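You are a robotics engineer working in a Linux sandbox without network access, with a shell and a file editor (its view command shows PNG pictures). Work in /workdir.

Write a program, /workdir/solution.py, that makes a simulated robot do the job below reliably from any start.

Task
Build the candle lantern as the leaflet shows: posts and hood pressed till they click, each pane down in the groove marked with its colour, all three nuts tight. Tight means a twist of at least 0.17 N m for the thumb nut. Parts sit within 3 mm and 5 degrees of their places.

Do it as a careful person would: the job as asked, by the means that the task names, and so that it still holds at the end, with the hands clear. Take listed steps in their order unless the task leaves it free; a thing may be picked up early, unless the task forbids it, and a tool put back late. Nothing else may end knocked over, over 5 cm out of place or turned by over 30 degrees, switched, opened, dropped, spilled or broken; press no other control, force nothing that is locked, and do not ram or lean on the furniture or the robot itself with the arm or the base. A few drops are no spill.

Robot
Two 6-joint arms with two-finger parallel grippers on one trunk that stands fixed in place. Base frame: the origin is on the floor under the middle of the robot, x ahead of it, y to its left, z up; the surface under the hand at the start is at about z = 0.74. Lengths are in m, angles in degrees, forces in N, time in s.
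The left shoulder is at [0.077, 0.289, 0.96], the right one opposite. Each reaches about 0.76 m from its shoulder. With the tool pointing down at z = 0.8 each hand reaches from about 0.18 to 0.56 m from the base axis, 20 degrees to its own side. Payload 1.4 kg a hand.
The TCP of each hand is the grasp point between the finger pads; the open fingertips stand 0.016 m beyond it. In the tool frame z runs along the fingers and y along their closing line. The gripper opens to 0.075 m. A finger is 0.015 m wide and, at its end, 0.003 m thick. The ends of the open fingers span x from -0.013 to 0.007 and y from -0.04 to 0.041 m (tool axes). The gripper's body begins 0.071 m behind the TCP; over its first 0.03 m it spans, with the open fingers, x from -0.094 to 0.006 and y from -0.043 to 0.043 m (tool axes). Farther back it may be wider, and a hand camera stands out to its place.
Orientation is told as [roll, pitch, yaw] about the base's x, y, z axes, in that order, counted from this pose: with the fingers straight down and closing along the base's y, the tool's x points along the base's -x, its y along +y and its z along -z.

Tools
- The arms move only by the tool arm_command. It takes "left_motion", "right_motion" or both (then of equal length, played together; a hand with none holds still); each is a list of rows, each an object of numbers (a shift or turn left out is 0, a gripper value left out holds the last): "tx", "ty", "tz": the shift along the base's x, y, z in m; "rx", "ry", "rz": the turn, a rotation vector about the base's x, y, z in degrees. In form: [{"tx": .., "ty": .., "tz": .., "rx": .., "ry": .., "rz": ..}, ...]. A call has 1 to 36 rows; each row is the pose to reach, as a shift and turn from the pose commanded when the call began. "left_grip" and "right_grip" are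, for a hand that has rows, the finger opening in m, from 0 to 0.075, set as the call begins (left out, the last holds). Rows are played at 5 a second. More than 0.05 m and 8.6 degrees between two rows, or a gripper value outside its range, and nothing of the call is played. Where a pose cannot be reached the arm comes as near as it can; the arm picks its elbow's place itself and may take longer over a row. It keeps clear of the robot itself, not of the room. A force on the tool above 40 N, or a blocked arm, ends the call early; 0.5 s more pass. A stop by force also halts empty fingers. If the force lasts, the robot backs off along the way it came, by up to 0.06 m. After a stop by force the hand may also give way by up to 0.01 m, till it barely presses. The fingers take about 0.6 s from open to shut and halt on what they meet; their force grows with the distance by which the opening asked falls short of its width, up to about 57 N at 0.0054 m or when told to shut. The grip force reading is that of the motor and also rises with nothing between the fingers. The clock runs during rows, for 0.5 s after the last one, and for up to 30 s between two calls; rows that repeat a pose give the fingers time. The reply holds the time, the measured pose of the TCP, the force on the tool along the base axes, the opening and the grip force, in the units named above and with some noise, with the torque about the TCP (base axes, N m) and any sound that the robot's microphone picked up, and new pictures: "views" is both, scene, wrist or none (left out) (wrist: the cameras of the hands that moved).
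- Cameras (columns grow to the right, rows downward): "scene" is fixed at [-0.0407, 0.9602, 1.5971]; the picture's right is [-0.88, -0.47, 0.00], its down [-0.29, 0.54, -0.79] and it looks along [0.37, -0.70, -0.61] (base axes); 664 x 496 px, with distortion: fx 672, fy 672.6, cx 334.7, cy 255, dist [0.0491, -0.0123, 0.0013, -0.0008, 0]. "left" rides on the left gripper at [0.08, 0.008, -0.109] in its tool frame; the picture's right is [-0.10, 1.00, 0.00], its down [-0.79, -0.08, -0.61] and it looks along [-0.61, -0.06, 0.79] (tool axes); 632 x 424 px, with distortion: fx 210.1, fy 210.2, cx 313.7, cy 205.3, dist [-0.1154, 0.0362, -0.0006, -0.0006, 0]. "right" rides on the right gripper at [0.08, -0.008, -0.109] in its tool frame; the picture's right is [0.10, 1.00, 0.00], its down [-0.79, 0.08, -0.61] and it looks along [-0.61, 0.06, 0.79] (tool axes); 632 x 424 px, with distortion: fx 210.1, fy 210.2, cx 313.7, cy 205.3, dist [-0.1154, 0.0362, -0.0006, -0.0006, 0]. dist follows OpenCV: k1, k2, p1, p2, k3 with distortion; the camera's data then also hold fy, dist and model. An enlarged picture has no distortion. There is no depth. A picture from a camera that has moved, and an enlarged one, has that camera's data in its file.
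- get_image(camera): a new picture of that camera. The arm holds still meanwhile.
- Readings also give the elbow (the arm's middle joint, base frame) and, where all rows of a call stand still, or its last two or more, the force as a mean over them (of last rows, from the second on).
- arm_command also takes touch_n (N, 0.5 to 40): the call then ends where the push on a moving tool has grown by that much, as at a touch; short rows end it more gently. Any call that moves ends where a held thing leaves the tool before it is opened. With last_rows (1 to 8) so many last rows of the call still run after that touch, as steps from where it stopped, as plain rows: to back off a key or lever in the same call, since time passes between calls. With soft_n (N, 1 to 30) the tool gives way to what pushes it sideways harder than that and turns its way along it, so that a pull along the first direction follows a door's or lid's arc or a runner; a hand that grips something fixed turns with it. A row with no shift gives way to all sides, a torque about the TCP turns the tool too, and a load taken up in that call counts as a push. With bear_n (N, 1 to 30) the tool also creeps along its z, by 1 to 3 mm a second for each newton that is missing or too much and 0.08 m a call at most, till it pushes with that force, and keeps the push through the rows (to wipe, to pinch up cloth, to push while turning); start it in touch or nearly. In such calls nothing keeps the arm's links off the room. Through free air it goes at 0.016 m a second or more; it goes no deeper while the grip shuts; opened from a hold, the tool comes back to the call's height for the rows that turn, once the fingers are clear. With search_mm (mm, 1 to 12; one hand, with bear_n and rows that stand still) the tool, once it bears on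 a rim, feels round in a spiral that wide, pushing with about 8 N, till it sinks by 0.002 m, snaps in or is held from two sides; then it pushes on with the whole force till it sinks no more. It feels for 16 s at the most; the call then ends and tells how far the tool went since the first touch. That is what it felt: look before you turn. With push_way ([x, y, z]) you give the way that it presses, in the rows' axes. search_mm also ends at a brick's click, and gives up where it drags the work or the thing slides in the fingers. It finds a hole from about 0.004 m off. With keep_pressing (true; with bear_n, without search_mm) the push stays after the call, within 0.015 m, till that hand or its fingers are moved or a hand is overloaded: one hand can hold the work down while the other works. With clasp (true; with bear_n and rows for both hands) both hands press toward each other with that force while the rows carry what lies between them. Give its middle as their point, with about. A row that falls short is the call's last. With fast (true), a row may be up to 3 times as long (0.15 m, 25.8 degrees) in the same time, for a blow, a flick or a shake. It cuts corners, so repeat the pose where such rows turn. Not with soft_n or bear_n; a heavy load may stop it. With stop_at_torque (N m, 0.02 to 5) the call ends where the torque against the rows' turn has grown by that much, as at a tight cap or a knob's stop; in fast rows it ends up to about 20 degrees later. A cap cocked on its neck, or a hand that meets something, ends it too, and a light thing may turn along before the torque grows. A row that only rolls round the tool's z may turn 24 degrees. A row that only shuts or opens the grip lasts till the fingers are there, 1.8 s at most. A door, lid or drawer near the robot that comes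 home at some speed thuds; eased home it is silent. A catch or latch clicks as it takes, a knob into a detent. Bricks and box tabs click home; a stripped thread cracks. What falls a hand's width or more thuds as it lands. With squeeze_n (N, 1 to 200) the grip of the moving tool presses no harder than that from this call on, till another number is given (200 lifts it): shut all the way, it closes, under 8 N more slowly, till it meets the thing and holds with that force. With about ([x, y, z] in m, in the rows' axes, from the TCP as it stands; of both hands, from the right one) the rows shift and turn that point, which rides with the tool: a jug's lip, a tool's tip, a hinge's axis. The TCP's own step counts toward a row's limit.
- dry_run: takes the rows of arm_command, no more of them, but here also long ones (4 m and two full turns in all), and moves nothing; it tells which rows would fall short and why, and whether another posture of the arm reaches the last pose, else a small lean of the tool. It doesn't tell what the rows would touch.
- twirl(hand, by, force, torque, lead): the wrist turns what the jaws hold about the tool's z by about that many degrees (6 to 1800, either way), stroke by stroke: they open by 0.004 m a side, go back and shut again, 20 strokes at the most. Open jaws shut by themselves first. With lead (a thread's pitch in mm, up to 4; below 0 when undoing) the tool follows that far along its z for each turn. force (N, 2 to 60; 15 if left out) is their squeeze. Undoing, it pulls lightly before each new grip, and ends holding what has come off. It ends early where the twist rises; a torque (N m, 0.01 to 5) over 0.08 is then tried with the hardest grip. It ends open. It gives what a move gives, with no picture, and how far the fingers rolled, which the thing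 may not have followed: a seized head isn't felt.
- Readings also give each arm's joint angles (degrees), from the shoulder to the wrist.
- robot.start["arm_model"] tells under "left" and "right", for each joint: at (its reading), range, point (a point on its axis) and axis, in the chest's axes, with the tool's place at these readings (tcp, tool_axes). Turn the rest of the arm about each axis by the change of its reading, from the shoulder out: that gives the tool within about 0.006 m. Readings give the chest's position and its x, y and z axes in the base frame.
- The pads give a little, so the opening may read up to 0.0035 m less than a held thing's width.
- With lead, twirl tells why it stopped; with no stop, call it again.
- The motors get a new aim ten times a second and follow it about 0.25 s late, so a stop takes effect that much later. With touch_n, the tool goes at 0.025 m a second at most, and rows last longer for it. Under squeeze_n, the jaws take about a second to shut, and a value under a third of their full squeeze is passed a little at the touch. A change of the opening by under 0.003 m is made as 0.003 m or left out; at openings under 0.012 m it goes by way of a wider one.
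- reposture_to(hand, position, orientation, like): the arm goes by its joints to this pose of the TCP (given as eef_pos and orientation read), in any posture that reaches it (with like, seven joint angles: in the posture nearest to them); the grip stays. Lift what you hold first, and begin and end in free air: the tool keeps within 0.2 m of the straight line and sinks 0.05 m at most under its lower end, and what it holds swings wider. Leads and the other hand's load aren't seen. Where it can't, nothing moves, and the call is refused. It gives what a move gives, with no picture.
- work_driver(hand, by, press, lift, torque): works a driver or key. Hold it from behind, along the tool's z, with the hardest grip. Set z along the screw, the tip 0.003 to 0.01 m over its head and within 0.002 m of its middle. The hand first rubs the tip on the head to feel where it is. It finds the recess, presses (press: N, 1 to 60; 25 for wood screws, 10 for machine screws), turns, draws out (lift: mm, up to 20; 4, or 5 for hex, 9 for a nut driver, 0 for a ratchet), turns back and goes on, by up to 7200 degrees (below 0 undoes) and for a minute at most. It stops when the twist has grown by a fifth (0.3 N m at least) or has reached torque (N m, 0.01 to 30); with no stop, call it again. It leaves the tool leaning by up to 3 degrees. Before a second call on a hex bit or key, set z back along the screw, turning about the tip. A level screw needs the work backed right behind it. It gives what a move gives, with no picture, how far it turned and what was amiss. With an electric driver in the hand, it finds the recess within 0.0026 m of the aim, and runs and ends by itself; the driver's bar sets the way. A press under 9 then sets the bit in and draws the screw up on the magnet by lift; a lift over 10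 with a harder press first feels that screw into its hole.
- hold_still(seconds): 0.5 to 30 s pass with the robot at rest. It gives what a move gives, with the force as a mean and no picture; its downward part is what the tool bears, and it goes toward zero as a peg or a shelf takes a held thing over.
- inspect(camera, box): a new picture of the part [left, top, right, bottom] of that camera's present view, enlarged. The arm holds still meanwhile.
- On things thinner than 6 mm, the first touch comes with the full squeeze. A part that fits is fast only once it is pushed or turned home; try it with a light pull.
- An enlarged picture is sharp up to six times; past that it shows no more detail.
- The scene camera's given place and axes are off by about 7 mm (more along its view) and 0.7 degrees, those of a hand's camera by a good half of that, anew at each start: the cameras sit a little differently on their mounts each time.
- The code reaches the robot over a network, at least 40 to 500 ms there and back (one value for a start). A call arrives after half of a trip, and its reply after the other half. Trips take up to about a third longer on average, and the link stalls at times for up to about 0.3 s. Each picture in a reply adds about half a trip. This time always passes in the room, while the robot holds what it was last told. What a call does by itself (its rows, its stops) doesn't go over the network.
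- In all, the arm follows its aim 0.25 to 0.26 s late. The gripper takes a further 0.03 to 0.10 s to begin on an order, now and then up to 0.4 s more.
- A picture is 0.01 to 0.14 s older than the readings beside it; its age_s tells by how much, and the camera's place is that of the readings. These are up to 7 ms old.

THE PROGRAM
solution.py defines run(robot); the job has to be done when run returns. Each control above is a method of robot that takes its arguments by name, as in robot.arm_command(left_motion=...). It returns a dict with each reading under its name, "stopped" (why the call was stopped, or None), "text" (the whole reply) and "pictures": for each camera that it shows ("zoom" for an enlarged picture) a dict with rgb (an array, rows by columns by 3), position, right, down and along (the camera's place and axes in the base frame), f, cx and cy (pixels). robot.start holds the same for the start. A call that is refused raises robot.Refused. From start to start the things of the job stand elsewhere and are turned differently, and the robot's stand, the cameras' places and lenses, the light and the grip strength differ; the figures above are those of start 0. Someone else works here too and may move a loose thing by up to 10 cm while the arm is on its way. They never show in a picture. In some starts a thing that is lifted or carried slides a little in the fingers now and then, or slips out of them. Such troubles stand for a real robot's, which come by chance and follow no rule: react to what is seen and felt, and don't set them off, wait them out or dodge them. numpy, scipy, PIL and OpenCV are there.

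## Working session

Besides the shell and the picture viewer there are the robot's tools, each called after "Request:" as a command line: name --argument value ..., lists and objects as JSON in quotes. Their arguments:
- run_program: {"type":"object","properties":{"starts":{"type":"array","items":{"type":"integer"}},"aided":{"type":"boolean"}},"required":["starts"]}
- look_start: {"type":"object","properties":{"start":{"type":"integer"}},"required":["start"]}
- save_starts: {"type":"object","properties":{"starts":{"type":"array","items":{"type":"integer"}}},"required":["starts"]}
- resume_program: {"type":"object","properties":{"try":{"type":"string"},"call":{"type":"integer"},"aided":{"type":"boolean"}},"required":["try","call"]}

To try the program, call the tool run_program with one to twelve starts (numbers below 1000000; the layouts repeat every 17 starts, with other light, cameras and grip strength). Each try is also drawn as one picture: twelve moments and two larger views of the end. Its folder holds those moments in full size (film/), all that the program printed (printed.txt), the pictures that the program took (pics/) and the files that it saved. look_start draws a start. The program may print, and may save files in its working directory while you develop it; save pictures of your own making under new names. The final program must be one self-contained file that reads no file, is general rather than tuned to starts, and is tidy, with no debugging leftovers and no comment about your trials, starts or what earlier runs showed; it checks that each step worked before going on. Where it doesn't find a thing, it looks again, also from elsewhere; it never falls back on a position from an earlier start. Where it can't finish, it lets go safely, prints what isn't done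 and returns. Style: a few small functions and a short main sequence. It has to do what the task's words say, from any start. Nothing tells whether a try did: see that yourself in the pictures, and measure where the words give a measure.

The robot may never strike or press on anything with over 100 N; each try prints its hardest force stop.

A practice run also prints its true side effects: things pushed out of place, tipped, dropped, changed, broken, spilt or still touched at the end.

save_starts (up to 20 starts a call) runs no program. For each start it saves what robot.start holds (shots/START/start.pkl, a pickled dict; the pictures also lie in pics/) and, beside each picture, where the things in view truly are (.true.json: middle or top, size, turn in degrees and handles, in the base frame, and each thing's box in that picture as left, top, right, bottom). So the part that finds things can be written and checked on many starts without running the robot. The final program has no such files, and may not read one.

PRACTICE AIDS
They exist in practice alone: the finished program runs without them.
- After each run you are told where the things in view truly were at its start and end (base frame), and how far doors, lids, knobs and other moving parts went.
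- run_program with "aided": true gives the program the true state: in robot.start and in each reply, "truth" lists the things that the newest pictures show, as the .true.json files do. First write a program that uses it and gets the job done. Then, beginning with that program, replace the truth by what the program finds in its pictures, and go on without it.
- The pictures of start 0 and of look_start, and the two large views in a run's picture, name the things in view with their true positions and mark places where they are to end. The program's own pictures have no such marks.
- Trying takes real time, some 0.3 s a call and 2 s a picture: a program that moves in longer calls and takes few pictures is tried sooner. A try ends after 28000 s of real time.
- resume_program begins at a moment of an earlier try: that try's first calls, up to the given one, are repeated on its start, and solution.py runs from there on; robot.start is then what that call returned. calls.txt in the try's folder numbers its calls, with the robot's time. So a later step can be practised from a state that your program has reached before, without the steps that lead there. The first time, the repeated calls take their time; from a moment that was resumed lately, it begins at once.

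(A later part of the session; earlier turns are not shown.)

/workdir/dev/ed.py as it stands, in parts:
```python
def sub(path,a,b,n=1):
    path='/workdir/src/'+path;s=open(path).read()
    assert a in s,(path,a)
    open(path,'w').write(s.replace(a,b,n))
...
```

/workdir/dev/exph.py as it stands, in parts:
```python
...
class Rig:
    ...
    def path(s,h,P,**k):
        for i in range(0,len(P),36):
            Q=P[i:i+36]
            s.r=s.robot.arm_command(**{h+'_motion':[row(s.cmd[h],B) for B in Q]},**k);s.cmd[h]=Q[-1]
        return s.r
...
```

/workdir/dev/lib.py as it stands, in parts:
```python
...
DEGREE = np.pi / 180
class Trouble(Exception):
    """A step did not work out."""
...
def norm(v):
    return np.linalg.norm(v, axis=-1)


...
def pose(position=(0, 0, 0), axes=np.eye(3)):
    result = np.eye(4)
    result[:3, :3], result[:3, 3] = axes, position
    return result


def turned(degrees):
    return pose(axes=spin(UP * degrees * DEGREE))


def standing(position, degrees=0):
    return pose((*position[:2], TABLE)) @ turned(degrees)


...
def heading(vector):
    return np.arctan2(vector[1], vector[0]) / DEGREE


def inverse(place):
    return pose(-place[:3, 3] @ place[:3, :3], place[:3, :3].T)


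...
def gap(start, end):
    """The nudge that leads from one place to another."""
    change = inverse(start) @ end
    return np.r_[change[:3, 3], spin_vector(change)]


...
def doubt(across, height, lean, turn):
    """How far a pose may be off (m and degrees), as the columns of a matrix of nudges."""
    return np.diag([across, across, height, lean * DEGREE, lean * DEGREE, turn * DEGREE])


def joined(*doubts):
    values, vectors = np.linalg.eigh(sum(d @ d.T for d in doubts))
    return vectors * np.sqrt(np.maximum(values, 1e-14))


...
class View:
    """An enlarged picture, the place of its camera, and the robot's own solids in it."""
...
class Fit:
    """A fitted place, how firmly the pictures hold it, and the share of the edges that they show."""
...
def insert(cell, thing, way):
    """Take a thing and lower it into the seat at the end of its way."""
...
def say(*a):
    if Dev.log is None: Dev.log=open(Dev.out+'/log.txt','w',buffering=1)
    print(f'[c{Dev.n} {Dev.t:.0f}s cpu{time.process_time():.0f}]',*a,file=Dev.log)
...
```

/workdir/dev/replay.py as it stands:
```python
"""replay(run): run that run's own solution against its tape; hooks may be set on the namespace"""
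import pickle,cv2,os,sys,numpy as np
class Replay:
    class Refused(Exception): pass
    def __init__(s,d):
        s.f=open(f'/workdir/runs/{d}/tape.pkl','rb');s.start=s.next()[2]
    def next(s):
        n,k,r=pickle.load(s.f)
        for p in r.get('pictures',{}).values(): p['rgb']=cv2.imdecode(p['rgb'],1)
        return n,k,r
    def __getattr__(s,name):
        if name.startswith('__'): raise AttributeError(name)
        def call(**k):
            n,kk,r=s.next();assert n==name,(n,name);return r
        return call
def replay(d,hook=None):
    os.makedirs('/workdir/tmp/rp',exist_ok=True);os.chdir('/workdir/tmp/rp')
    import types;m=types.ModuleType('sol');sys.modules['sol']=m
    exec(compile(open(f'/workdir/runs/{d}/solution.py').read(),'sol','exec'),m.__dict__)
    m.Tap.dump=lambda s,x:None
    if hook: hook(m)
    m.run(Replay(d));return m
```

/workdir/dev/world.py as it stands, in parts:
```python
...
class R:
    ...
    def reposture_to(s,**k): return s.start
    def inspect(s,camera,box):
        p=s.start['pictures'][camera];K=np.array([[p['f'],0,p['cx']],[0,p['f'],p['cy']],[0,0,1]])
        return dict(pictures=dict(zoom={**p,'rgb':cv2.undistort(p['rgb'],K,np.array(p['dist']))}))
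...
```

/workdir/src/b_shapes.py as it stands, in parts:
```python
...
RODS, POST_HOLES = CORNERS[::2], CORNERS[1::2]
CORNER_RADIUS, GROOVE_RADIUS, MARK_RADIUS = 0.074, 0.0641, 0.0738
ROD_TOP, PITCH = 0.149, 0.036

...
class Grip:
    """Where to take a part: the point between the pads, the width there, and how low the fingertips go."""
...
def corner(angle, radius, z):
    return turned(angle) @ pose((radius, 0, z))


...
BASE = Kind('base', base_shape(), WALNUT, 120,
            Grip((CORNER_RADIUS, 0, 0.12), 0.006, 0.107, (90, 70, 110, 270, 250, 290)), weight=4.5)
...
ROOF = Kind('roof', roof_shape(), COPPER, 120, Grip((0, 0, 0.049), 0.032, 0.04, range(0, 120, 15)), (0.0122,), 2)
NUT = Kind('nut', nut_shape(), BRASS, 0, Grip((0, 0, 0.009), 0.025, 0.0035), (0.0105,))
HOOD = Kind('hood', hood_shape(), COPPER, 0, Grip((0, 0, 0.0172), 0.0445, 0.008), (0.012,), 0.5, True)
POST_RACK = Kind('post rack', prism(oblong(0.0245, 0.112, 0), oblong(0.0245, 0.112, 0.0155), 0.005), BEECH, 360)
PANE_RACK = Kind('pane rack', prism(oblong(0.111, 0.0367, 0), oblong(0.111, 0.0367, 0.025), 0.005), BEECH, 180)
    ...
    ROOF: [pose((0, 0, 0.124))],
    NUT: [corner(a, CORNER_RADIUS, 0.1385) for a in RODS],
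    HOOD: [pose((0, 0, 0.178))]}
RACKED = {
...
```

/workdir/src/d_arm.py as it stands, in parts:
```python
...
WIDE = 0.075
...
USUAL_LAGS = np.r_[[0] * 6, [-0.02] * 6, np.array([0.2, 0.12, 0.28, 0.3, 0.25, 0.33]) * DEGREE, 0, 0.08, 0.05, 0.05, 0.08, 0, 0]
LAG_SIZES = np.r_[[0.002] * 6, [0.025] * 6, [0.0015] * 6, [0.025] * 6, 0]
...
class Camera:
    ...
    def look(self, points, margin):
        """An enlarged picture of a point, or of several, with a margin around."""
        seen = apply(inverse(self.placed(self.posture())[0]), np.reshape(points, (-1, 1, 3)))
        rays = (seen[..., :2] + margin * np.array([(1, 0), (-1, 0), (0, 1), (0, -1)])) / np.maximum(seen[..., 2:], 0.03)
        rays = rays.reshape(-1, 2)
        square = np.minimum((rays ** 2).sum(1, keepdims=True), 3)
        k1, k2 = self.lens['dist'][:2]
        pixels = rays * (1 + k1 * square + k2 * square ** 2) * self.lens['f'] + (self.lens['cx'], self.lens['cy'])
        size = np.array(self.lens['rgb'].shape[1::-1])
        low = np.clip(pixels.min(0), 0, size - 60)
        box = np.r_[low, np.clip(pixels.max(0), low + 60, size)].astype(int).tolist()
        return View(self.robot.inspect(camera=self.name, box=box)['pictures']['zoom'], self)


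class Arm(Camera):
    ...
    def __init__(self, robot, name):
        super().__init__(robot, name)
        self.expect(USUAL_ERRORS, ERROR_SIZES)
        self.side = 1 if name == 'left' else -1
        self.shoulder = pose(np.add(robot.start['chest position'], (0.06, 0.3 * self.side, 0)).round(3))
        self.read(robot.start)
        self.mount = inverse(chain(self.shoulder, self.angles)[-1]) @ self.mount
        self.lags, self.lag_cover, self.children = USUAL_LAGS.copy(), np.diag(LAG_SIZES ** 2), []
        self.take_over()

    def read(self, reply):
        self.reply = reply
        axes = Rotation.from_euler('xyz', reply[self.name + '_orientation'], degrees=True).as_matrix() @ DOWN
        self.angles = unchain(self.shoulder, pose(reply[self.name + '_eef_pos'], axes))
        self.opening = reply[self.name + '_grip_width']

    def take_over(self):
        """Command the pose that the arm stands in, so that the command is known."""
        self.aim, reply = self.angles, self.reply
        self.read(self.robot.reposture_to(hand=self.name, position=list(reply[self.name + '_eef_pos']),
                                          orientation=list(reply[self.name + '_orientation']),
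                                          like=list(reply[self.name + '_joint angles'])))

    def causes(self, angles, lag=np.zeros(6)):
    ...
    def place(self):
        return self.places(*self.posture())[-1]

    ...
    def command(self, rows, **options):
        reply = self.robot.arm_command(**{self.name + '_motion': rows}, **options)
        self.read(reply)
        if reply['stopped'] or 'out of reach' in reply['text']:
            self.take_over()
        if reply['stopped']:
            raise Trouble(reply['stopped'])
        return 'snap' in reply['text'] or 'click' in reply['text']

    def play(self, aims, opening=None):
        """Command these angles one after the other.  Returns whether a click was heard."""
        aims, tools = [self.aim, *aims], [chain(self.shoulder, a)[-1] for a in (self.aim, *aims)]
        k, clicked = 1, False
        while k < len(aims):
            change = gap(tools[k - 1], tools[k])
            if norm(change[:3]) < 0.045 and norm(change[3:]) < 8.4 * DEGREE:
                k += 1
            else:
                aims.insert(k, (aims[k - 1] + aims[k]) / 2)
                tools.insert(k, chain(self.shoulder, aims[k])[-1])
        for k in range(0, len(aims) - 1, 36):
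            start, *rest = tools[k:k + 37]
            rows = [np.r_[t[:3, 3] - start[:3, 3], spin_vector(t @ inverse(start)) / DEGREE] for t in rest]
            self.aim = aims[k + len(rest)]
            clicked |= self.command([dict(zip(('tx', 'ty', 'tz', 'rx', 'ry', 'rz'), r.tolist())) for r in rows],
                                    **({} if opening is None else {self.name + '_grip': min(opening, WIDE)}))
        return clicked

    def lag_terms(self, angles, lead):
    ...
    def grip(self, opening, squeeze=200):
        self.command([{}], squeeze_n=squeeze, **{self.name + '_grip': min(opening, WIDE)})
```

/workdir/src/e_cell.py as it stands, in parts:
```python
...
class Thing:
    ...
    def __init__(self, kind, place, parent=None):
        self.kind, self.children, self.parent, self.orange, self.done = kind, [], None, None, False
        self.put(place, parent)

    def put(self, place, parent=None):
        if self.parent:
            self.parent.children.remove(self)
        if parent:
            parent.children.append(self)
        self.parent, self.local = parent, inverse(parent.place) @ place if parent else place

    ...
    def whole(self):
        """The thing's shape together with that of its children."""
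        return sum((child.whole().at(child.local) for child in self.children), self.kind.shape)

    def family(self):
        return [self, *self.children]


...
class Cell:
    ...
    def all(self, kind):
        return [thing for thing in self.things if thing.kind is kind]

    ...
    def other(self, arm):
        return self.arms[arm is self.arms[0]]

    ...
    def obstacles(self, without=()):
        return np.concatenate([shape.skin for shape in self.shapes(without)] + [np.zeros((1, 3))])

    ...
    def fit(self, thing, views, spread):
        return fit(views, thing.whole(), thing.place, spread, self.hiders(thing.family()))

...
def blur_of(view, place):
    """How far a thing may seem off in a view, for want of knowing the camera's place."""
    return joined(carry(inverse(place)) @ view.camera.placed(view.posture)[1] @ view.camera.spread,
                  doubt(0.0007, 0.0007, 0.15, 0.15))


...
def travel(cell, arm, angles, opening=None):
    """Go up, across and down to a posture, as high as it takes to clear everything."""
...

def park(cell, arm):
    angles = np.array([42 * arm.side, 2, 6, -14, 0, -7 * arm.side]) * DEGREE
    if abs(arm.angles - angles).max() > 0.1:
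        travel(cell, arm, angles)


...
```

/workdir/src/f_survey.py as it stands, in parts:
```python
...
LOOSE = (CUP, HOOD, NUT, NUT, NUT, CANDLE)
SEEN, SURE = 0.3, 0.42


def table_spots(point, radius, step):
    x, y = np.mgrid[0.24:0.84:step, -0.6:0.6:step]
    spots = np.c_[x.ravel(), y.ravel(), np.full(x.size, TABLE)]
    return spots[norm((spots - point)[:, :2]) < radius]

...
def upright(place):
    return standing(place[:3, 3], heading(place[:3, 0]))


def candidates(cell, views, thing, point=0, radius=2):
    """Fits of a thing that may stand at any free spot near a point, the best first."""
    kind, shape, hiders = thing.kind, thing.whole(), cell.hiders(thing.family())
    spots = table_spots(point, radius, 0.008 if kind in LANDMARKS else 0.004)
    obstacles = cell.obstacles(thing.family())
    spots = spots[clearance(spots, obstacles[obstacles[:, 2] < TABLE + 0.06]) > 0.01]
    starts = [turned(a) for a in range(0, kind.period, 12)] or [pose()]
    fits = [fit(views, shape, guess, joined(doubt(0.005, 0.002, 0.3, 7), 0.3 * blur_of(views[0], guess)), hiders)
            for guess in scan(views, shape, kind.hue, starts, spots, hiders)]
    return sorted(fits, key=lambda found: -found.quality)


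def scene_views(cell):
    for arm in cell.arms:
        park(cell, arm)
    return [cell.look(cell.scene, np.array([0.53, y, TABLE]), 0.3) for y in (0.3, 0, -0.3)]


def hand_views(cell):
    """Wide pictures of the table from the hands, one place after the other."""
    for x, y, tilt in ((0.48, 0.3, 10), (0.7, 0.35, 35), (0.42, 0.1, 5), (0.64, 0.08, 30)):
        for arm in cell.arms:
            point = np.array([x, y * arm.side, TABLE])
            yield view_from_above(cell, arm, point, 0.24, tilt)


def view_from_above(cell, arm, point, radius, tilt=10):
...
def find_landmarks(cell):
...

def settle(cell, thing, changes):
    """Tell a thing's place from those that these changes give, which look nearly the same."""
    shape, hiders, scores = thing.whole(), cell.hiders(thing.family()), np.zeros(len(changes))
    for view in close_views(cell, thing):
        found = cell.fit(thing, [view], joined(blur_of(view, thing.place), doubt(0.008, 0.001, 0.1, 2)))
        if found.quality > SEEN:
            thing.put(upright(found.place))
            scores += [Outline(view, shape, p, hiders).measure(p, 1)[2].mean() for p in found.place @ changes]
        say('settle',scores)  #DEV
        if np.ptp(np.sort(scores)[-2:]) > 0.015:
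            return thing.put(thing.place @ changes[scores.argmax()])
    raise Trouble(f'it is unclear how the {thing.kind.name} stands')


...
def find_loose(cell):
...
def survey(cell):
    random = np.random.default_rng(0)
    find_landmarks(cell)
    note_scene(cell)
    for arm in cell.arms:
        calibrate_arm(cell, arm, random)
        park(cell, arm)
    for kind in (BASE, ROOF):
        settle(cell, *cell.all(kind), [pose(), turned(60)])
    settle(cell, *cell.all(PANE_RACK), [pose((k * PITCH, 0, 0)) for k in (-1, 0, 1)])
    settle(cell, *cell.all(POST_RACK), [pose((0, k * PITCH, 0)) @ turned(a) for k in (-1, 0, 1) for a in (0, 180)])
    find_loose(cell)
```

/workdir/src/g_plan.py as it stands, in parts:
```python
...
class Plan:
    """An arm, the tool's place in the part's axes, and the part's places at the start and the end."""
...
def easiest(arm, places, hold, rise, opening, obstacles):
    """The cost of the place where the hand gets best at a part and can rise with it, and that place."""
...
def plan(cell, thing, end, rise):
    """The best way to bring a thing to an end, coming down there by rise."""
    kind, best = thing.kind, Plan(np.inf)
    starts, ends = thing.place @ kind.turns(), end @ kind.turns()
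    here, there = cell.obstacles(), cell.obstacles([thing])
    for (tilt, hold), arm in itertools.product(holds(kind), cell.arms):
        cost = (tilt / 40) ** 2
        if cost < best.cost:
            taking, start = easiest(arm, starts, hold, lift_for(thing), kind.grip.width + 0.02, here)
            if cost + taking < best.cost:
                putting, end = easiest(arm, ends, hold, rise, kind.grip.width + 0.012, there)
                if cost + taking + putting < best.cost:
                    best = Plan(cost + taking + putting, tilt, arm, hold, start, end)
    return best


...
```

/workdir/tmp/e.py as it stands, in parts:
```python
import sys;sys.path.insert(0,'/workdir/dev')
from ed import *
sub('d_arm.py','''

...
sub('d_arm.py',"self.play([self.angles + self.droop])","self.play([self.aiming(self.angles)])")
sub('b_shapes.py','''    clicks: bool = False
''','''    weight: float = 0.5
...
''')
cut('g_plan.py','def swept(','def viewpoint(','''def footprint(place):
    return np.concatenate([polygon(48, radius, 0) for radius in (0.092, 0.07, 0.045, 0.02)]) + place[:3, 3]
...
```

```bash
cd /workdir; sed -n '/NUT WAY/,/CHECKPOINT 579/p' runs/018_start3/log.txt | grep -v "glide\|HEIGHT" | cut -c1-210; cd dev; /usr/bin/time -v python3 -c "
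import replay
replay.replay('016_start3')" 2>&1 | grep -i "maximum res\|elapsed"
```

```text
[c427 862s cpu7] NUT WAY 0.5033516291299646 10
[c427 862s cpu7] travel right cost 0.03 rows 24 of 8
[c428 871s cpu8] travel left cost 0.21 rows 21 of 7
[c430 877s cpu8]   fit#18 grasp nut left q=0.38 at [ 0.3784 -0.059   0.7383] d [ 1.1 -0.  -1.7] [0.  0.1 0. ]
[c435 886s cpu9] grasped nut 0.0238
[c437 890s cpu9] travel left cost 0.31 rows 17 of 7
[c438 895s cpu9] travel right cost 0.00 rows 19 of 1
[c441 900s cpu10]   fit#19 register base left q=0.70 at [0.4112 0.0875 0.7403] d [ 0.3 -1.8  0.3] [-0.  -0.1  0.2]
[c441 900s cpu10]   fit#20 register base right q=0.55 at [0.41   0.0882 0.7392] d [-1.2  0.7 -1.1] [-0.1  0.4 -0.1]
[c441 900s cpu10]   fit#21 measure nut left+right q=0.57 at [0.4251 0.0154 0.9009] d [-0.  -0.   1.2] [ 0.2  0.3 -0. ]
[c441 900s cpu10]   fit#22 measure nut left+right q=0.60 at [0.4247 0.0157 0.9012] d [-0.5  0.3  1.6] [1.2 1.7 0. ]
[c444 903s cpu10]   fit#23 register base left q=0.69 at [0.411  0.0874 0.7403] d [-0.2 -0.1 -0. ] [-0.  -0.  -0.1]
[c444 903s cpu11]   fit#24 register base right q=0.54 at [0.4099 0.0884 0.7392] d [-1.1  1.  -1.1] [-0.1  0.5  0. ]
[c444 903s cpu11]   fit#25 measure nut left+right q=0.57 at [0.4251 0.0152 0.8989] d [-0.2  0.1  0.2] [0.2 0.3 0. ]
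[c444 903s cpu11]   fit#26 measure nut left+right q=0.59 at [0.4247 0.0155 0.899 ] d [-0.5  0.4  0.4] [1.  1.5 0. ]
[c444 903s cpu11]     off [-0.4  0.1 20. ] [ 0.1  0.4 -0.1]
[c447 906s cpu11]   fit#27 register base left q=0.70 at [0.4108 0.0876 0.7401] d [-0.2  0.2 -0.2] [ 0. -0.  0.]
[c447 906s cpu11]   fit#28 register base right q=0.55 at [0.4098 0.0886 0.7392] d [-1.   0.9 -1. ] [-0.1  0.5 -0. ]
[c447 906s cpu11]   fit#29 measure nut left+right q=0.60 at [0.424  0.0156 0.8941] d [-0.2  0.2  0.3] [0.2 0.2 0. ]
[c447 906s cpu11]   fit#30 measure nut left+right q=0.61 at [0.4237 0.0159 0.8943] d [-0.6  0.4  0.4] [1.  1.4 0. ]
[c447 906s cpu11]     off [-1.2 -0.2 15.5] [-0.   0.4  0.1]
[c450 909s cpu12]   fit#31 register base left q=0.69 at [0.411  0.0874 0.7402] d [ 0.2 -0.2  0.1] [-0.   0.   0.1]
[c450 909s cpu12]   fit#32 register base right q=0.55 at [0.4098 0.0884 0.7391] d [-1.2  1.  -1.1] [-0.   0.5 -0.1]
[c450 909s cpu12]   fit#33 measure nut left+right q=0.63 at [0.4263 0.014  0.8967] d [ 0.  -0.  -0.2] [ 0.2  0.2 -0. ]
[c450 909s cpu12]   fit#34 measure nut left+right q=0.63 at [0.4261 0.0141 0.8967] d [-0.2  0.1 -0.1] [ 0.8  1.1 -0. ]
[c450 909s cpu12]     off [ 1.2 -0.4 17.9] [-0.1 -0.2 -0. ]
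[c453 912s cpu12]   fit#35 register base left q=0.69 at [0.4107 0.0869 0.7403] d [-0.3 -0.5  0.1] [ 0.1 -0.1 -0.1]
[c453 912s cpu13]   fit#36 register base right q=0.55 at [0.4097 0.0886 0.7391] d [-1.   1.7 -1.2] [-0.1  0.5  0. ]
[c453 912s cpu13]   fit#37 measure nut left+right q=0.64 at [0.4248 0.0141 0.8927] d [ 0. -0.  0.] [0.1 0.1 0. ]
[c453 912s cpu13]   fit#38 measure nut left+right q=0.64 at [0.4247 0.0141 0.8927] d [-0.  0. -0.] [0.4 0.5 0. ]
[c453 912s cpu13]     off [ 0.  -0.3 13.8] [-0.   0.  -0.1]
[c456 916s cpu13]   fit#39 register base left q=0.69 at [0.4109 0.0869 0.74  ] d [ 0.2 -0.  -0.3] [ 0.   0.  -0.2]
[c456 916s cpu13]   fit#40 register base right q=0.55 at [0.4101 0.0886 0.7392] d [-0.7  1.7 -0.8] [-0.1  0.4  0.1]
[c456 916s cpu14]   fit#41 measure nut left+right q=0.67 at [0.4253 0.0147 0.8851] d [-0.2  0.1  0.2] [0.2 0.3 0. ]
[c456 916s cpu14]   fit#42 measure nut left+right q=0.69 at [0.425  0.0151 0.8851] d [-0.5  0.5  0.2] [1.1 1.6 0. ]
[c456 916s cpu14]     off [-0.   0.6  6.6] [ 0.  -0.   0.1]
[c456 916s cpu14] travel right cost 0.00 rows 19 of 1
[c457 923s cpu14] stroke 26 12
[c459 929s cpu14]   turn 13 wrench [ 12.7  -12.02   4.61   2.98   3.54   0.67] ft [-2.9, 3.5, -0.4] [0.15, 0.08, -0.34] miss [-0.1  0.4 -0.9  1.2 -0.9  2.5] open 0.0238 55.7
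[c460 929s cpu14]   fit#43 register base left q=0.60 at [0.4107 0.0886 0.7399] d [-0.2  1.7 -0. ] [0.1 0.3 0.1]
[c461 929s cpu14]   fit#44 height nut left q=0.54 at [0.4275 0.018  0.8828] d [ 0.1  0.  -1.6] [-0.7  0.8 -0. ]
[c461 929s cpu14]     off [0.4 2.8 4.5] [-0.2  0.  93.7]
[c463 938s cpu15]   turn 26 wrench [ 8.09 -6.09  2.17  1.65  2.1  -0.19] ft [-3.3, 1.9, 0.3] [0.0, 0.15, 0.07] miss [-0.1  0.1 -0.6  0.6  0.4 -0.4] open 0.0238 56.0
[c464 938s cpu15]   fit#45 register base left q=0.65 at [0.41   0.0893 0.7403] d [-0.7  0.7  0.4] [0.1 0.1 0. ]
[c465 938s cpu15]   fit#46 height nut left q=0.57 at [0.4242 0.0153 0.8826] d [-0.  -0.1  0.2] [-0.1  0.7 -0. ]
[c465 938s cpu15]     off [-0.3 -1.5  4.1] [   0.6   -0.4 -103.5]
[c468 942s cpu15]   fit#47 register base left q=0.69 at [0.4103 0.089  0.7404] d [ 0.3 -0.3  0.1] [-0.1 -0.1  0.5]
[c469 942s cpu16]   fit#48 height nut left q=0.58 at [0.4242 0.0154 0.8826] d [-0.9  1.6  0.3] [0.2 0.1 0. ]
[c469 942s cpu16]     off [-0.9 -1.8  3.8] [   0.5    0.  -104. ]
[c469 942s cpu16]     off [-0.9 -1.8  3.8] [   0.5    0.  -104. ]
[c471 950s cpu16]   fit#49 register base left q=0.57 at [0.4112 0.0884 0.7403] d [ 0.9 -0.6 -0.1] [ 0.2 -0.1 -0.6]
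[c472 950s cpu16]   fit#50 height nut left q=0.45 at [0.4262 0.0161 0.8842] d [2.  0.7 1.6] [-0.8  0.9 -0. ]
[c472 950s cpu16]     off [-0.2  0.8  5.7] [  -0.7   -1.  -103.4]
[c475 962s cpu16]   turn 28 wrench [ 3.18 -2.58  0.4   0.68  0.84 -0.02] ft [-4.2, 2.1, 0.3] [-0.02, -0.01, 0.05] miss [-0.   0.1 -0.2  0.3  0.1  0. ] open 0.0245 6.9
[c478 972s cpu17]   fit#51 register base left q=0.55 at [0.4112 0.0889 0.7404] d [-0.   0.5  0.1] [0.  0.  0.1]
[c479 972s cpu17]   fit#52 height nut left q=0.51 at [0.4265 0.0169 0.8833] d [ 0.4  0.8 -0.9] [-0.3  0.   0. ]
[c479 972s cpu17]     off [-0.2  1.2  4.6] [  -0.7   -1.3 -103.5]
[c482 983s cpu17]   turn 28 wrench [ 6.61 -5.21  1.8   1.38  1.73 -0.05] ft [-3.0, 2.0, -1.4] [-0.06, -0.01, 0.04] miss [-0.1  0.3 -0.4  0.5  0.2 -0. ] open 0.0245 5.1
[c485 991s cpu17]   fit#53 register base left q=0.55 at [0.4111 0.0886 0.7402] d [-0.1 -0.3 -0.3] [-0.  -0.1 -0.1]
[c486 991s cpu17]   fit#54 height nut left q=0.52 at [0.4266 0.017  0.8819] d [ 0.1  0.1 -1.4] [ 0.1 -0.3  0. ]
[c486 991s cpu18]     off [0.1 1.7 3.4] [  -0.4   -1.2 -103.3]
[c489 1002s cpu18]   turn 28 wrench [ 0.04 -0.03 -1.57  0.03 -0.   -0.01] ft [-4.9, 3.2, 0.3] [-0.04, -0.02, 0.04] miss [-0.   0.2  0.1  0.   0.1 -0. ] open 0.0245 6.2
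[c490 1004s cpu18]     off [0.1 1.7 3.4] [  -0.4   -1.2 -103.3]
[c492 1012s cpu18]   fit#55 register base left q=0.57 at [0.4118 0.0886 0.7402] d [0.7 0.  0. ] [-0.1 -0.1  0. ]
[c493 1012s cpu18]   fit#56 height nut left q=0.51 at [0.4273 0.0171 0.8817] d [ 0.6  0.1 -0.2] [-0.1 -0.4  0. ]
[c493 1012s cpu18]     off [0.2 1.7 3.1] [  -0.    -1.3 -103.3]
[c496 1023s cpu18]   turn 28 wrench [ 2.36 -2.07  1.17  0.55  0.63 -0.06] ft [-4.0, 4.2, -3.4] [-0.05, -0.03, 0.03] miss [-0.1  0.1 -0.2  0.3  0.1 -0.2] open 0.0245 6.9
[c499 1031s cpu19]   fit#57 register base left q=0.55 at [0.4107 0.0884 0.7401] d [-1.  -0.2 -0.1] [0.1 0.1 0.1]
[c500 1031s cpu19]   fit#58 height nut left q=0.55 at [0.4267 0.017  0.8806] d [-0.6 -0.2 -1.1] [ 0.1 -0.2  0. ]
[c500 1031s cpu19]     off [0.1 1.9 2.2] [   0.3   -1.3 -103.4]
[c503 1043s cpu19]   turn 28 wrench [-1.18  0.87 -0.87 -0.22 -0.3  -0.04] ft [-3.3, 2.8, -2.0] [-0.04, 0.01, 0.06] miss [-0.   0.1  0.1 -0.  -0.1 -0.2] open 0.0245 6.3
[c506 1051s cpu19]   fit#59 register base left q=0.58 at [0.4116 0.0887 0.7403] d [0.8 0.3 0.2] [-0.  -0.1  0. ]
[c507 1051s cpu19]   fit#60 height nut left q=0.50 at [0.427  0.0171 0.8805] d [ 0.3  0.1 -0. ] [-0.1  0.6 -0. ]
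[c507 1051s cpu19]     off [-0.1  1.5  1.9] [  -0.4   -1.2 -103.4]
[c510 1062s cpu19]   turn 28 wrench [ 2.04 -1.79  1.01  0.47  0.56 -0.04] ft [-1.9, 2.2, -2.4] [-0.09, -0.01, 0.05] miss [-0.1  0.1 -0.1  0.3  0.  -0.2] open 0.0245 5.9
[c511 1063s cpu19]     off [-0.1  1.5  1.9] [  -0.4   -1.2 -103.4]
[c513 1071s cpu20]   fit#61 register base left q=0.56 at [0.4111 0.089  0.7401] d [-0.4  0.3 -0.2] [0.  0.1 0.1]
[c514 1071s cpu20]   fit#62 height nut left q=0.55 at [0.4271 0.0178 0.8792] d [ 0.1  0.8 -1.3] [ 0.1  0.  -0. ]
[c514 1071s cpu20]     off [-0.3  2.   0.9] [  -0.3   -1.1 -103.5]
[c517 1082s cpu20]   turn 28 wrench [ 2.63 -2.34  1.14  0.59  0.67  0.01] ft [-4.7, 2.9, -1.5] [-0.04, -0.03, 0.05] miss [-0.1  0.1 -0.2  0.1  0.2  0.1] open 0.0245 5.3
[c520 1091s cpu21]   fit#63 register base left q=0.58 at [0.411  0.0886 0.7405] d [-0.1 -0.4  0.4] [ 0.   0.  -0.1]
[c521 1091s cpu21]   fit#64 height nut left q=0.50 at [0.4269 0.0174 0.879 ] d [-0.2 -0.5 -0.2] [ 0.1 -0.2  0. ]
[c521 1091s cpu21]     off [-0.2  2.   0.2] [   0.    -1.1 -103.4]
[c524 1102s cpu21]   turn 28 wrench [ 1.63 -1.32  0.57  0.37  0.42 -0.05] ft [2.1, -1.2, 2.3] [-0.07, 0.05, 0.07] miss [-0.   0.1 -0.1  0.2  0.2 -0.2] open 0.0245 6.1
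[c527 1111s cpu21]   fit#65 register base left q=0.58 at [0.4109 0.0886 0.7401] d [-0.1  0.  -0.4] [-0.  -0.1 -0. ]
[c528 1111s cpu21]   fit#66 height nut left q=0.57 at [0.4267 0.0172 0.8782] d [-0.2 -0.1 -0.8] [-0.1 -0.4  0. ]
[c528 1111s cpu21]     off [-0.1  1.8 -0.1] [   0.4   -1.2 -103.4]
[c531 1122s cpu21]   turn 28 wrench [ 2.18 -1.64  0.94  0.45  0.55 -0.02] ft [-1.3, 0.5, 1.0] [-0.02, 0.06, 0.02] miss [-0.   0.1 -0.1  0.2  0.2 -0. ] open 0.0241 9.2
[c532 1123s cpu21]     off [-0.1  1.8 -0.1] [   0.4   -1.2 -103.4]
[c534 1130s cpu22]   fit#67 register base left q=0.58 at [0.411  0.0886 0.7403] d [ 0.1 -0.   0.2] [ 0.   0.  -0.1]
[c535 1130s cpu22]   fit#68 height nut left q=0.51 at [0.4269 0.0174 0.8773] d [ 0.1  0.2 -0.9] [ 0.   0.2 -0. ]
[c535 1130s cpu22]     off [-0.2  2.1 -1.2] [   0.2   -1.1 -103.3]
[c538 1142s cpu22]   turn 28 wrench [ 1.89 -1.34  0.59  0.38  0.48 -0.09] ft [-2.1, 1.1, -0.3] [-0.07, 0.0, 0.07] miss [-0.   0.1 -0.1  0.2  0.2 -0.4] open 0.0241 5.7
[c541 1150s cpu22]   fit#69 register base left q=0.57 at [0.4112 0.0889 0.7402] d [ 0.1  0.3 -0.2] [ 0.1  0.1 -0. ]
[c542 1150s cpu23]   fit#70 height nut left q=0.53 at [0.4269 0.0175 0.8773] d [ 0.   0.1 -0. ] [-0.   0.2 -0. ]
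[c542 1150s cpu23]     off [-0.4  2.  -1. ] [   0.2   -1.2 -103.3]
[c545 1162s cpu23]   turn 28 wrench [-0.24  0.79 -0.39 -0.15 -0.07 -0.13] ft [0.0, 0.2, -0.9] [-0.09, 0.03, 0.08] miss [ 0.1  0.1  0.1  0.1  0.1 -0.7] open 0.0245 5.7
[c548 1167s cpu23]   fit#71 register base left q=0.72 at [0.4114 0.0881 0.7402] d [ 0.2 -0.8 -0. ] [-0.1 -0.5  0.1]
[c549 1167s cpu23]   fit#72 height nut left q=0.57 at [0.4262 0.0152 0.8781] d [-0.7 -2.4  0.8] [ 1.7  0.3 -0. ]
[c549 1167s cpu23]     off [ 0.6  0.3 -0.5] [  -0.5    0.9 -103.4]
[c551 1171s cpu23]   tighten 1 went -0.1 [ 0.2   0.16 -0.26 -0.02  0.02 -0.13] ft [4.2, -3.5, -1.1] [0.13, -0.03, 0.1]
[c552 1173s cpu23]   tighten 2 went -1.1 [ 4.26 -2.94  1.45  0.79  1.06 -0.14] ft [4.6, -3.2, -0.3] [0.14, -0.03, 0.11]
[c553 1174s cpu23]   tighten 3 went -1.9 [ 3.55 -1.95  1.19  0.56  0.87 -0.2 ] ft [1.9, -1.8, -1.5] [0.05, -0.09, 0.17]
[c554 1176s cpu23]   tighten 4 went -2.8 [ 5.24 -3.01  1.85  0.84  1.31 -0.22] ft [1.6, -1.0, -2.1] [0.01, -0.09, 0.15]
[c555 1177s cpu23]   tighten 5 went -3.9 [ 5.58 -3.37  2.01  0.93  1.39 -0.21] ft [2.2, -1.2, -1.3] [0.04, -0.15, 0.14]
[c556 1178s cpu23]   tighten 6 went -4.9 [ 5.63 -3.36  2.03  0.93  1.4  -0.21] ft [0.7, -2.3, -1.2] [0.0, -0.11, 0.18]
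[c557 1180s cpu23]   tighten 7 went -5.9 [ 5.76 -3.59  2.1   0.98  1.44 -0.21] ft [1.1, -2.6, -1.0] [0.02, -0.12, 0.22]
[c558 1181s cpu23]   tighten 8 went -6.8 [ 5.99 -3.62  2.17  1.    1.49 -0.23] ft [1.6, -1.4, -1.9] [0.06, -0.07, 0.19]
[c559 1183s cpu23]   tighten 9 went -7.7 [ 5.83 -3.48  2.11  0.97  1.45 -0.24] ft [0.3, -0.9, -1.1] [0.01, -0.1, 0.18]
[c560 1184s cpu23]   tighten 10 went -8.5 [ 6.4  -4.06  2.37  1.11  1.6  -0.26] ft [1.9, -1.5, -1.5] [0.05, -0.18, 0.19]
[c561 1186s cpu23]   tighten 11 went -9.4 [ 6.28 -3.91  2.27  1.07  1.58 -0.28] ft [2.0, -1.9, -2.2] [0.05, -0.16, 0.22]
[c562 1187s cpu23]   tighten 12 went -10.5 [ 6.19 -3.91  2.25  1.07  1.56 -0.26] ft [1.3, -2.0, -1.7] [0.08, -0.16, 0.17]
[c563 1189s cpu23]   tighten 13 went -11.3 [ 4.23 -2.12  1.39  0.61  1.05 -0.3 ] ft [-2.2, 0.5, -3.6] [0.06, -0.21, 0.24]
[c564 1190s cpu23]   tighten 14 went -12.4 [ 4.44 -2.46  1.51  0.69  1.11 -0.28] ft [-1.4, 0.7, -4.4] [0.03, -0.2, 0.23]
[c565 1192s cpu23]   tighten 15 went -13.3 [ 4.27 -2.24  1.39  0.64  1.06 -0.3 ] ft [-1.4, 0.4, -2.8] [0.09, -0.16, 0.24]
[c566 1193s cpu23]   tighten 16 went -14.4 [ 3.81 -2.09  1.24  0.59  0.95 -0.28] ft [-1.8, 0.0, -4.3] [0.06, -0.19, 0.28]
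[c567 1194s cpu23]   tighten 17 went -15.2 [ 4.82 -2.72  1.67  0.77  1.2  -0.31] ft [-1.5, 0.3, -3.5] [0.01, -0.24, 0.3]
[c568 1196s cpu23]   tighten 18 went -16.2 [ 4.86 -2.64  1.63  0.75  1.2  -0.32] ft [-3.1, 0.5, -3.9] [0.05, -0.23, 0.3]
[c569 1197s cpu23]   tighten 19 went -17.2 [ 4.84 -2.83  1.67  0.79  1.21 -0.31] ft [-2.3, 0.1, -3.3] [0.06, -0.21, 0.31]
[c570 1199s cpu23]   tighten 20 went -18.1 [ 4.92 -2.82  1.69  0.79  1.23 -0.33] ft [-0.2, -0.2, -3.6] [0.0, -0.17, 0.32]
[c571 1200s cpu23]   tighten 21 went -19.0 [ 5.55 -3.33  2.    0.93  1.39 -0.35] ft [-0.2, -0.3, -2.1] [0.08, -0.13, 0.33]
[c572 1202s cpu23]   tighten 22 went -20.1 [ 5.38 -3.2   1.89  0.89  1.34 -0.33] ft [-1.4, 0.3, -2.6] [0.02, -0.17, 0.29]
[c573 1203s cpu23]   tighten 23 went -20.8 [ 6.46 -4.06  2.38  1.12  1.62 -0.37] ft [-2.3, 0.1, -3.5] [0.07, -0.21, 0.3]
[c574 1204s cpu23]   tighten 24 went -21.7 [ 8.87 -5.89  3.41  1.61  2.24 -0.4 ] ft [-3.2, 1.3, -3.7] [0.05, -0.15, 0.36]
[c577 1207s cpu24]   fit#73 register base left q=0.72 at [0.4115 0.0883 0.7405] d [0.1 0.2 0.4] [-0.1  0.1 -0.3]
[c578 1207s cpu24]   fit#74 height nut left q=0.55 at [0.426  0.0148 0.8779] d [-0.2 -0.4 -0.1] [-0.2 -0.1 -0. ]
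[c578 1207s cpu24]     off [ 0.8 -0.4 -1.1] [  -0.3    0.8 -103.2]
[c579 1210s cpu24] CHECKPOINT 579 nut
```

```bash
cd /workdir; cat dev/ed.py; cp -r src tmp/src_bak1; cat > tmp/e1.py <<'EOF'
import sys; sys.path.insert(0,'/workdir/dev')
from ed import *
sub('b_shapes.py',"HOOD: [pose((0, 0, 0.178))]}","HOOD: [pose((0, 0, 0.1797))]}")
sub('b_shapes.py',"Grip((0, 0, 0.0172), 0.0445, 0.008), (0.012,), 0.5, True)","Grip((0, 0, 0.0172), 0.0445, 0.008), (0.0103,), 0.5, True)")
sub('b_shapes.py',"NUT: [corner(a, CORNER_RADIUS, 0.1385) for a in RODS],","NUT: [corner(a, CORNER_RADIUS, 0.138 + THREAD) for a in RODS],")
sub('b_shapes.py',"Grip((0, 0, 0.009), 0.025, 0.0035), (0.0105,))","Grip((0, 0, 0.009), 0.025, 0.0035), (0.0055,))")
sub('b_shapes.py',"ROD_TOP, PITCH = 0.149, 0.036","PITCH = 0.036  # between the parts in a rack\nTHREAD = 0.0063  # how far a nut is screwed down from where it first comes to rest")
sub('d_arm.py',"""        self.lags, self.lag_cover, self.children = USUAL_LAGS.copy(), np.diag(LAG_SIZES ** 2), []
""","""        self.lags, self.lag_cover = USUAL_LAGS.copy(), np.diag(LAG_SIZES ** 2)
        self.children, self.shut, self.clicked = [], False, False
""")
sub('d_arm.py',"""        return View(self.robot.inspect(camera=self.name, box=box)['pictures']['zoom'], self)
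""","""        return View(self.ask('inspect', camera=self.name, box=box)['pictures']['zoom'], self)

    def ask(self, control, **arguments):
        try:
            return getattr(self.robot, control)(**arguments)
        except self.robot.Refused as refusal:
            raise Trouble(refusal) from None
""")
sub('d_arm.py',"""        self.read(self.robot.reposture_to(hand=self.name, position=list(reply[self.name + '_eef_pos']),
                                          orientation=list(reply[self.name + '_orientation']),
                                          like=list(reply[self.name + '_joint angles'])))
""","""        self.read(self.ask('reposture_to', hand=self.name, position=list(reply[self.name + '_eef_pos']),
                           orientation=list(reply[self.name + '_orientation']),
                           like=list(reply[self.name + '_joint angles'])))
""")
sub('d_arm.py',"""        reply = self.robot.arm_command(**{self.name + '_motion': rows}, **options)
        self.read(reply)
""","""        reply = self.ask('arm_command', **{self.name + '_motion': rows}, **options)
        self.read(reply)
        self.clicked |= 'snap' in reply['text'] or 'click' in reply['text']
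""")
sub('d_arm.py',"""        return 'snap' in reply['text'] or 'click' in reply['text']

    def play""","""
    def play""")
sub('d_arm.py','''one after the other.  Returns whether a click was heard."""''','''one after the other."""''')
sub('d_arm.py',"        k, clicked = 1, False\n","        k = 1\n")
sub('d_arm.py',"""            clicked |= self.command([dict(zip(('tx', 'ty', 'tz', 'rx', 'ry', 'rz'), r.tolist())) for r in rows],
                                    **({} if opening is None else {self.name + '_grip': min(opening, WIDE)}))
        return clicked
""","""            self.command([dict(zip(('tx', 'ty', 'tz', 'rx', 'ry', 'rz'), r.tolist())) for r in rows],
                         **({} if opening is None else {self.name + '_grip': min(opening, WIDE)}))
""")
sub('d_arm.py',"""        self.command([{}], squeeze_n=squeeze, **{self.name + '_grip': min(opening, WIDE)})
""","""        self.shut = opening == 0
        self.command([{}], squeeze_n=squeeze, **{self.name + '_grip': min(opening, WIDE)})

    def grips(self, kind):
        return self.shut and max(kind.grip.width - 0.005, 0.0008) < self.opening < kind.grip.width + 0.003
""")
sub('e_cell.py',"""def park(cell, arm):
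    angles = np.array([42 * arm.side, 2, 6, -14, 0, -7 * arm.side]) * DEGREE
    if abs(arm.angles - angles).max() > 0.1:
        travel(cell, arm, angles)
""","""def parking(arm):
    return np.array([42 * arm.side, 2, 6, -14, 0, -7 * arm.side]) * DEGREE


def parked(arm):
    return abs(arm.angles - parking(arm)).max() < 0.1


def park(cell, arm):
    if not parked(arm):
        travel(cell, arm, parking(arm))
""")
sub('e_cell.py',"self.kind, self.children, self.parent, self.orange, self.done = kind, [], None, None, False\n        self.put(place, parent)\n",
 "self.kind, self.children, self.parent, self.orange, self.done = kind, [], None, None, False\n        self.put(place, parent)\n        self.home = parent, self.local\n")
sub('f_survey.py',"SEEN, SURE = 0.3, 0.42\n","""SEEN, SURE = 0.3, 0.42
LOOKALIKES = {
    BASE: [pose(), turned(60)],
    ROOF: [pose(), turned(60)],
    PANE_RACK: [pose((k * PITCH, 0, 0)) for k in (-1, 0, 1)],
    POST_RACK: [pose((0, k * PITCH, 0)) @ turned(a) for k in (-1, 0, 1) for a in (0, 180)]}
""")
sub('f_survey.py',"starts = [turned(a) for a in range(0, kind.period, 12)] or [pose()]","starts = [turned(heading(thing.place[:3, 0]) + a - kind.period / 2) for a in range(0, kind.period or 1, 12)]")
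sub('f_survey.py','''def settle(cell, thing, changes):
    """Tell a thing's place from those that these changes give, which look nearly the same."""
''','''def settle(cell, thing):
    """Tell a thing's place from those in which it looks nearly the same."""
    changes = LOOKALIKES[thing.kind]
''')
sub('f_survey.py',"""    for kind in (BASE, ROOF):
        settle(cell, *cell.all(kind), [pose(), turned(60)])
    settle(cell, *cell.all(PANE_RACK), [pose((k * PITCH, 0, 0)) for k in (-1, 0, 1)])
    settle(cell, *cell.all(POST_RACK), [pose((0, k * PITCH, 0)) @ turned(a) for k in (-1, 0, 1) for a in (0, 180)])
    find_loose(cell)
""",'''    for kind in LOOKALIKES:
        settle(cell, *cell.all(kind))
    find_loose(cell)


def searching_views(cell, point):
    """Ever more pictures of the table: first around a point, then all over."""
    free = [arm for arm in cell.arms if not arm.children]
    arm = min(free, key=lambda arm: norm(point - arm.shoulder[:3, 3]))
    views = [view_from_above(cell, arm, point, 0.17)]
    yield views, 0.15
    views = views + scene_views(cell)
    yield views, 0.25
    more = hand_views(cell)
    for _ in range(2):
        views = views + list(itertools.islice(more, 4))
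        yield views, 2


def find_again(cell, thing, nooks=()):
    """Find a thing that may have moved: where it was, in one of the nooks (holder, place), or on the table."""
    point, hiders = standing(thing.place[:3, 3])[:3, 3], cell.hiders(thing.family())
    for views, radius in searching_views(cell, point):
        finds = [(fit(views, thing.whole(), place, joined(blur_of(views[0], place), doubt(0.003, 0.002, 1, 2)), hiders),
                  holder) for holder, place in nooks]
        finds += [(found, None) for found in candidates(cell, views, thing, point, radius)]
        found, holder = max(finds, key=lambda find: find[0].quality, default=(Fit(None, None, 0), None))
        if found.quality > SURE:
            say('FOUND', thing.kind.name, found.quality, holder and holder.kind.name, found.place[:3, 3] - thing.place[:3, 3])  #DEV
            moved = norm(gap(thing.place, found.place)[:3]) > 0.01
            thing.put(found.place if holder else upright(found.place), holder)
            return settle(cell, thing) if moved and thing.kind in LOOKALIKES else None
    raise Trouble(f'the {thing.kind.name} is lost')
''')
sub('f_survey.py',"""    random = np.random.default_rng(0)
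    find_landmarks(cell)
""","""    random = np.random.default_rng(len(cell.sightings))
    cell.things, cell.sightings = [], []
    find_landmarks(cell)
""")
sub('g_plan.py',"""    here, there = cell.obstacles(), cell.obstacles([thing])
""","""    here, there = cell.obstacles(), cell.obstacles([thing])
    if thing.parent in cell.arms:
        hold = inverse(thing.local)
        cost, end = easiest(thing.parent, ends, hold, rise, kind.grip.width + 0.012, there)
        return Plan(cost, 0, thing.parent, hold, thing.place, end) if cost < np.inf else best
""")
EOF
python3 tmp/e1.py; cd dev; python3 - <<'EOF'
import replay,resource
r=replay.Replay('016_start9');L=[]
try:
    while 1:
        n,k,x=r.next()
        if n!='inspect': L.append((n,{a:b for a,b in k.items() if 'motion' not in a},x['text']))
except EOFError: pass
for l in L[-3:]: print(l)
replay.replay('016_start3');print(resource.getrusage(0).ru_maxrss/1e3)
EOF
```

```text
def sub(path,a,b,n=1):
    path='/workdir/src/'+path;s=open(path).read()
    assert a in s,(path,a)
    open(path,'w').write(s.replace(a,b,n))
def cut(path,a,b,new):
    "replace from marker a up to (not including) marker b"
    path='/workdir/src/'+path;s=open(path).read();i=s.index(a);j=s.index(b,i+1) if b else len(s)
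    open(path,'w').write(s[:i]+new+s[j:])
('arm_command', {}, "time_s: 352.6\nleft_eef_pos: [0.251, 0.4783, 1.0053]\nleft_orientation: [0.6, -5.9, 35.2]\nleft_wrist_force: [1.4, 0.2, 1.2]\nleft_ft_torque: [0.0, 0.05, 0.07]\nleft_grip_width: 0.0749\nleft_grasp_force: 0.0\nleft_joint angles: [-42.0, 1.9, 0.0, 96.2, 76.0, 89.9, -6.7]\nleft_elbow: [0.081, 0.3189, 1.224]\nright_eef_pos: [0.3968, -0.1074, 0.7651]\nright_orientation: [-0.5, -25.8, 48.7]\nright_wrist_force: [-1.8, -0.9, 1.0]\nright_ft_torque: [0.02, -0.01, -0.01]\nright_grip_width: 0.0492\nright_grasp_force: 58.0\nright_joint angles: [28.3, 30.8, 0.0, 120.3, 4.4, 81.8, -18.5]\nright_elbow: [0.197, -0.2258, 1.1869]\nright joints allow a turn about the tool's z of: [140.0, -100.0]\nchest position: [-0.0001, 0.0002, 0.96]\nchest axes: [[1.0, 0.0, 0.0], [0.0, 1.0, 0.0], [0.0, 0.0, 1.0]]")
('arm_command', {}, "time_s: 354.7\nleft_eef_pos: [0.2509, 0.4783, 1.0052]\nleft_orientation: [0.7, -5.9, 35.2]\nleft_wrist_force: [0.3, -1.0, -1.5]\nleft_ft_torque: [0.01, -0.01, 0.0]\nleft_grip_width: 0.0749\nleft_grasp_force: 0.1\nleft_joint angles: [-41.9, 1.9, 0.0, 96.2, 76.0, 90.0, -6.7]\nleft_elbow: [0.081, 0.3189, 1.224]\nright_eef_pos: [0.3997, -0.1063, 0.7978]\nright_orientation: [-0.7, -26.4, 48.7]\nright_wrist_force: [-0.3, -0.3, -0.4]\nright_ft_torque: [-0.02, 0.0, -0.01]\nright_grip_width: 0.0\nright_grasp_force: 43.1\nright_joint angles: [28.2, 25.8, 0.0, 118.6, 10.4, 81.7, -18.5]\nright_elbow: [0.179, -0.236, 1.198]\nright joints allow a turn about the tool's z of: [140.0, -100.0]\nchest position: [-0.0001, 0.0002, 0.96]\nchest axes: [[1.0, 0.0, 0.0], [0.0, 1.0, 0.0], [0.0, 0.0, 1.0]]\nstopped in row 6 (right hand): the held thing left the tool; the commanded pose is now the measured one")
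('reposture_to', {'hand': 'right', 'position': [0.3997, -0.1063, 0.7978], 'orientation': [-0.7, -26.4, 48.7], 'like': [28.2, 25.8, 0.0, 118.6, 10.4, 81.7, -18.5]}, 'time_s: 355.5\nleft_eef_pos: [0.251, 0.4783, 1.0052]\nleft_orientation: [0.7, -5.9, 35.2]\nleft_wrist_force: [-0.8, -0.5, -0.8]\nleft_ft_torque: [0.04, 0.01, 0.01]\nleft_grip_width: 0.0749\nleft_grasp_force: 0.0\nleft_joint angles: [-41.9, 1.9, 0.0, 96.2, 76.0, 90.0, -6.7]\nleft_elbow: [0.081, 0.3189, 1.224]\nright_eef_pos: [0.3996, -0.1062, 0.7978]\nright_orientation: [-0.7, -26.4, 48.7]\nright_wrist_force: [0.9, 0.4, -0.6]\nright_ft_torque: [-0.02, 0.02, 0.01]\nright_grip_width: 0.0\nright_grasp_force: 43.6\nright_joint angles: [28.2, 25.8, 0.0, 118.6, 10.4, 81.7, -18.5]\nright_elbow: [0.179, -0.236, 1.198]\nchest position: [-0.0001, 0.0002, 0.96]\nchest axes: [[1.0, 0.0, 0.0], [0.0, 1.0, 0.0], [0.0, 0.0, 1.0]]')
):
  File "sol", line 1791, in run
  File "sol", line 1697, in build
  File "sol", line 1690, in install
  File "sol", line 1603, in insert
  File "sol", line 1073, in travel
sol.Trouble: no free way

306.044
```

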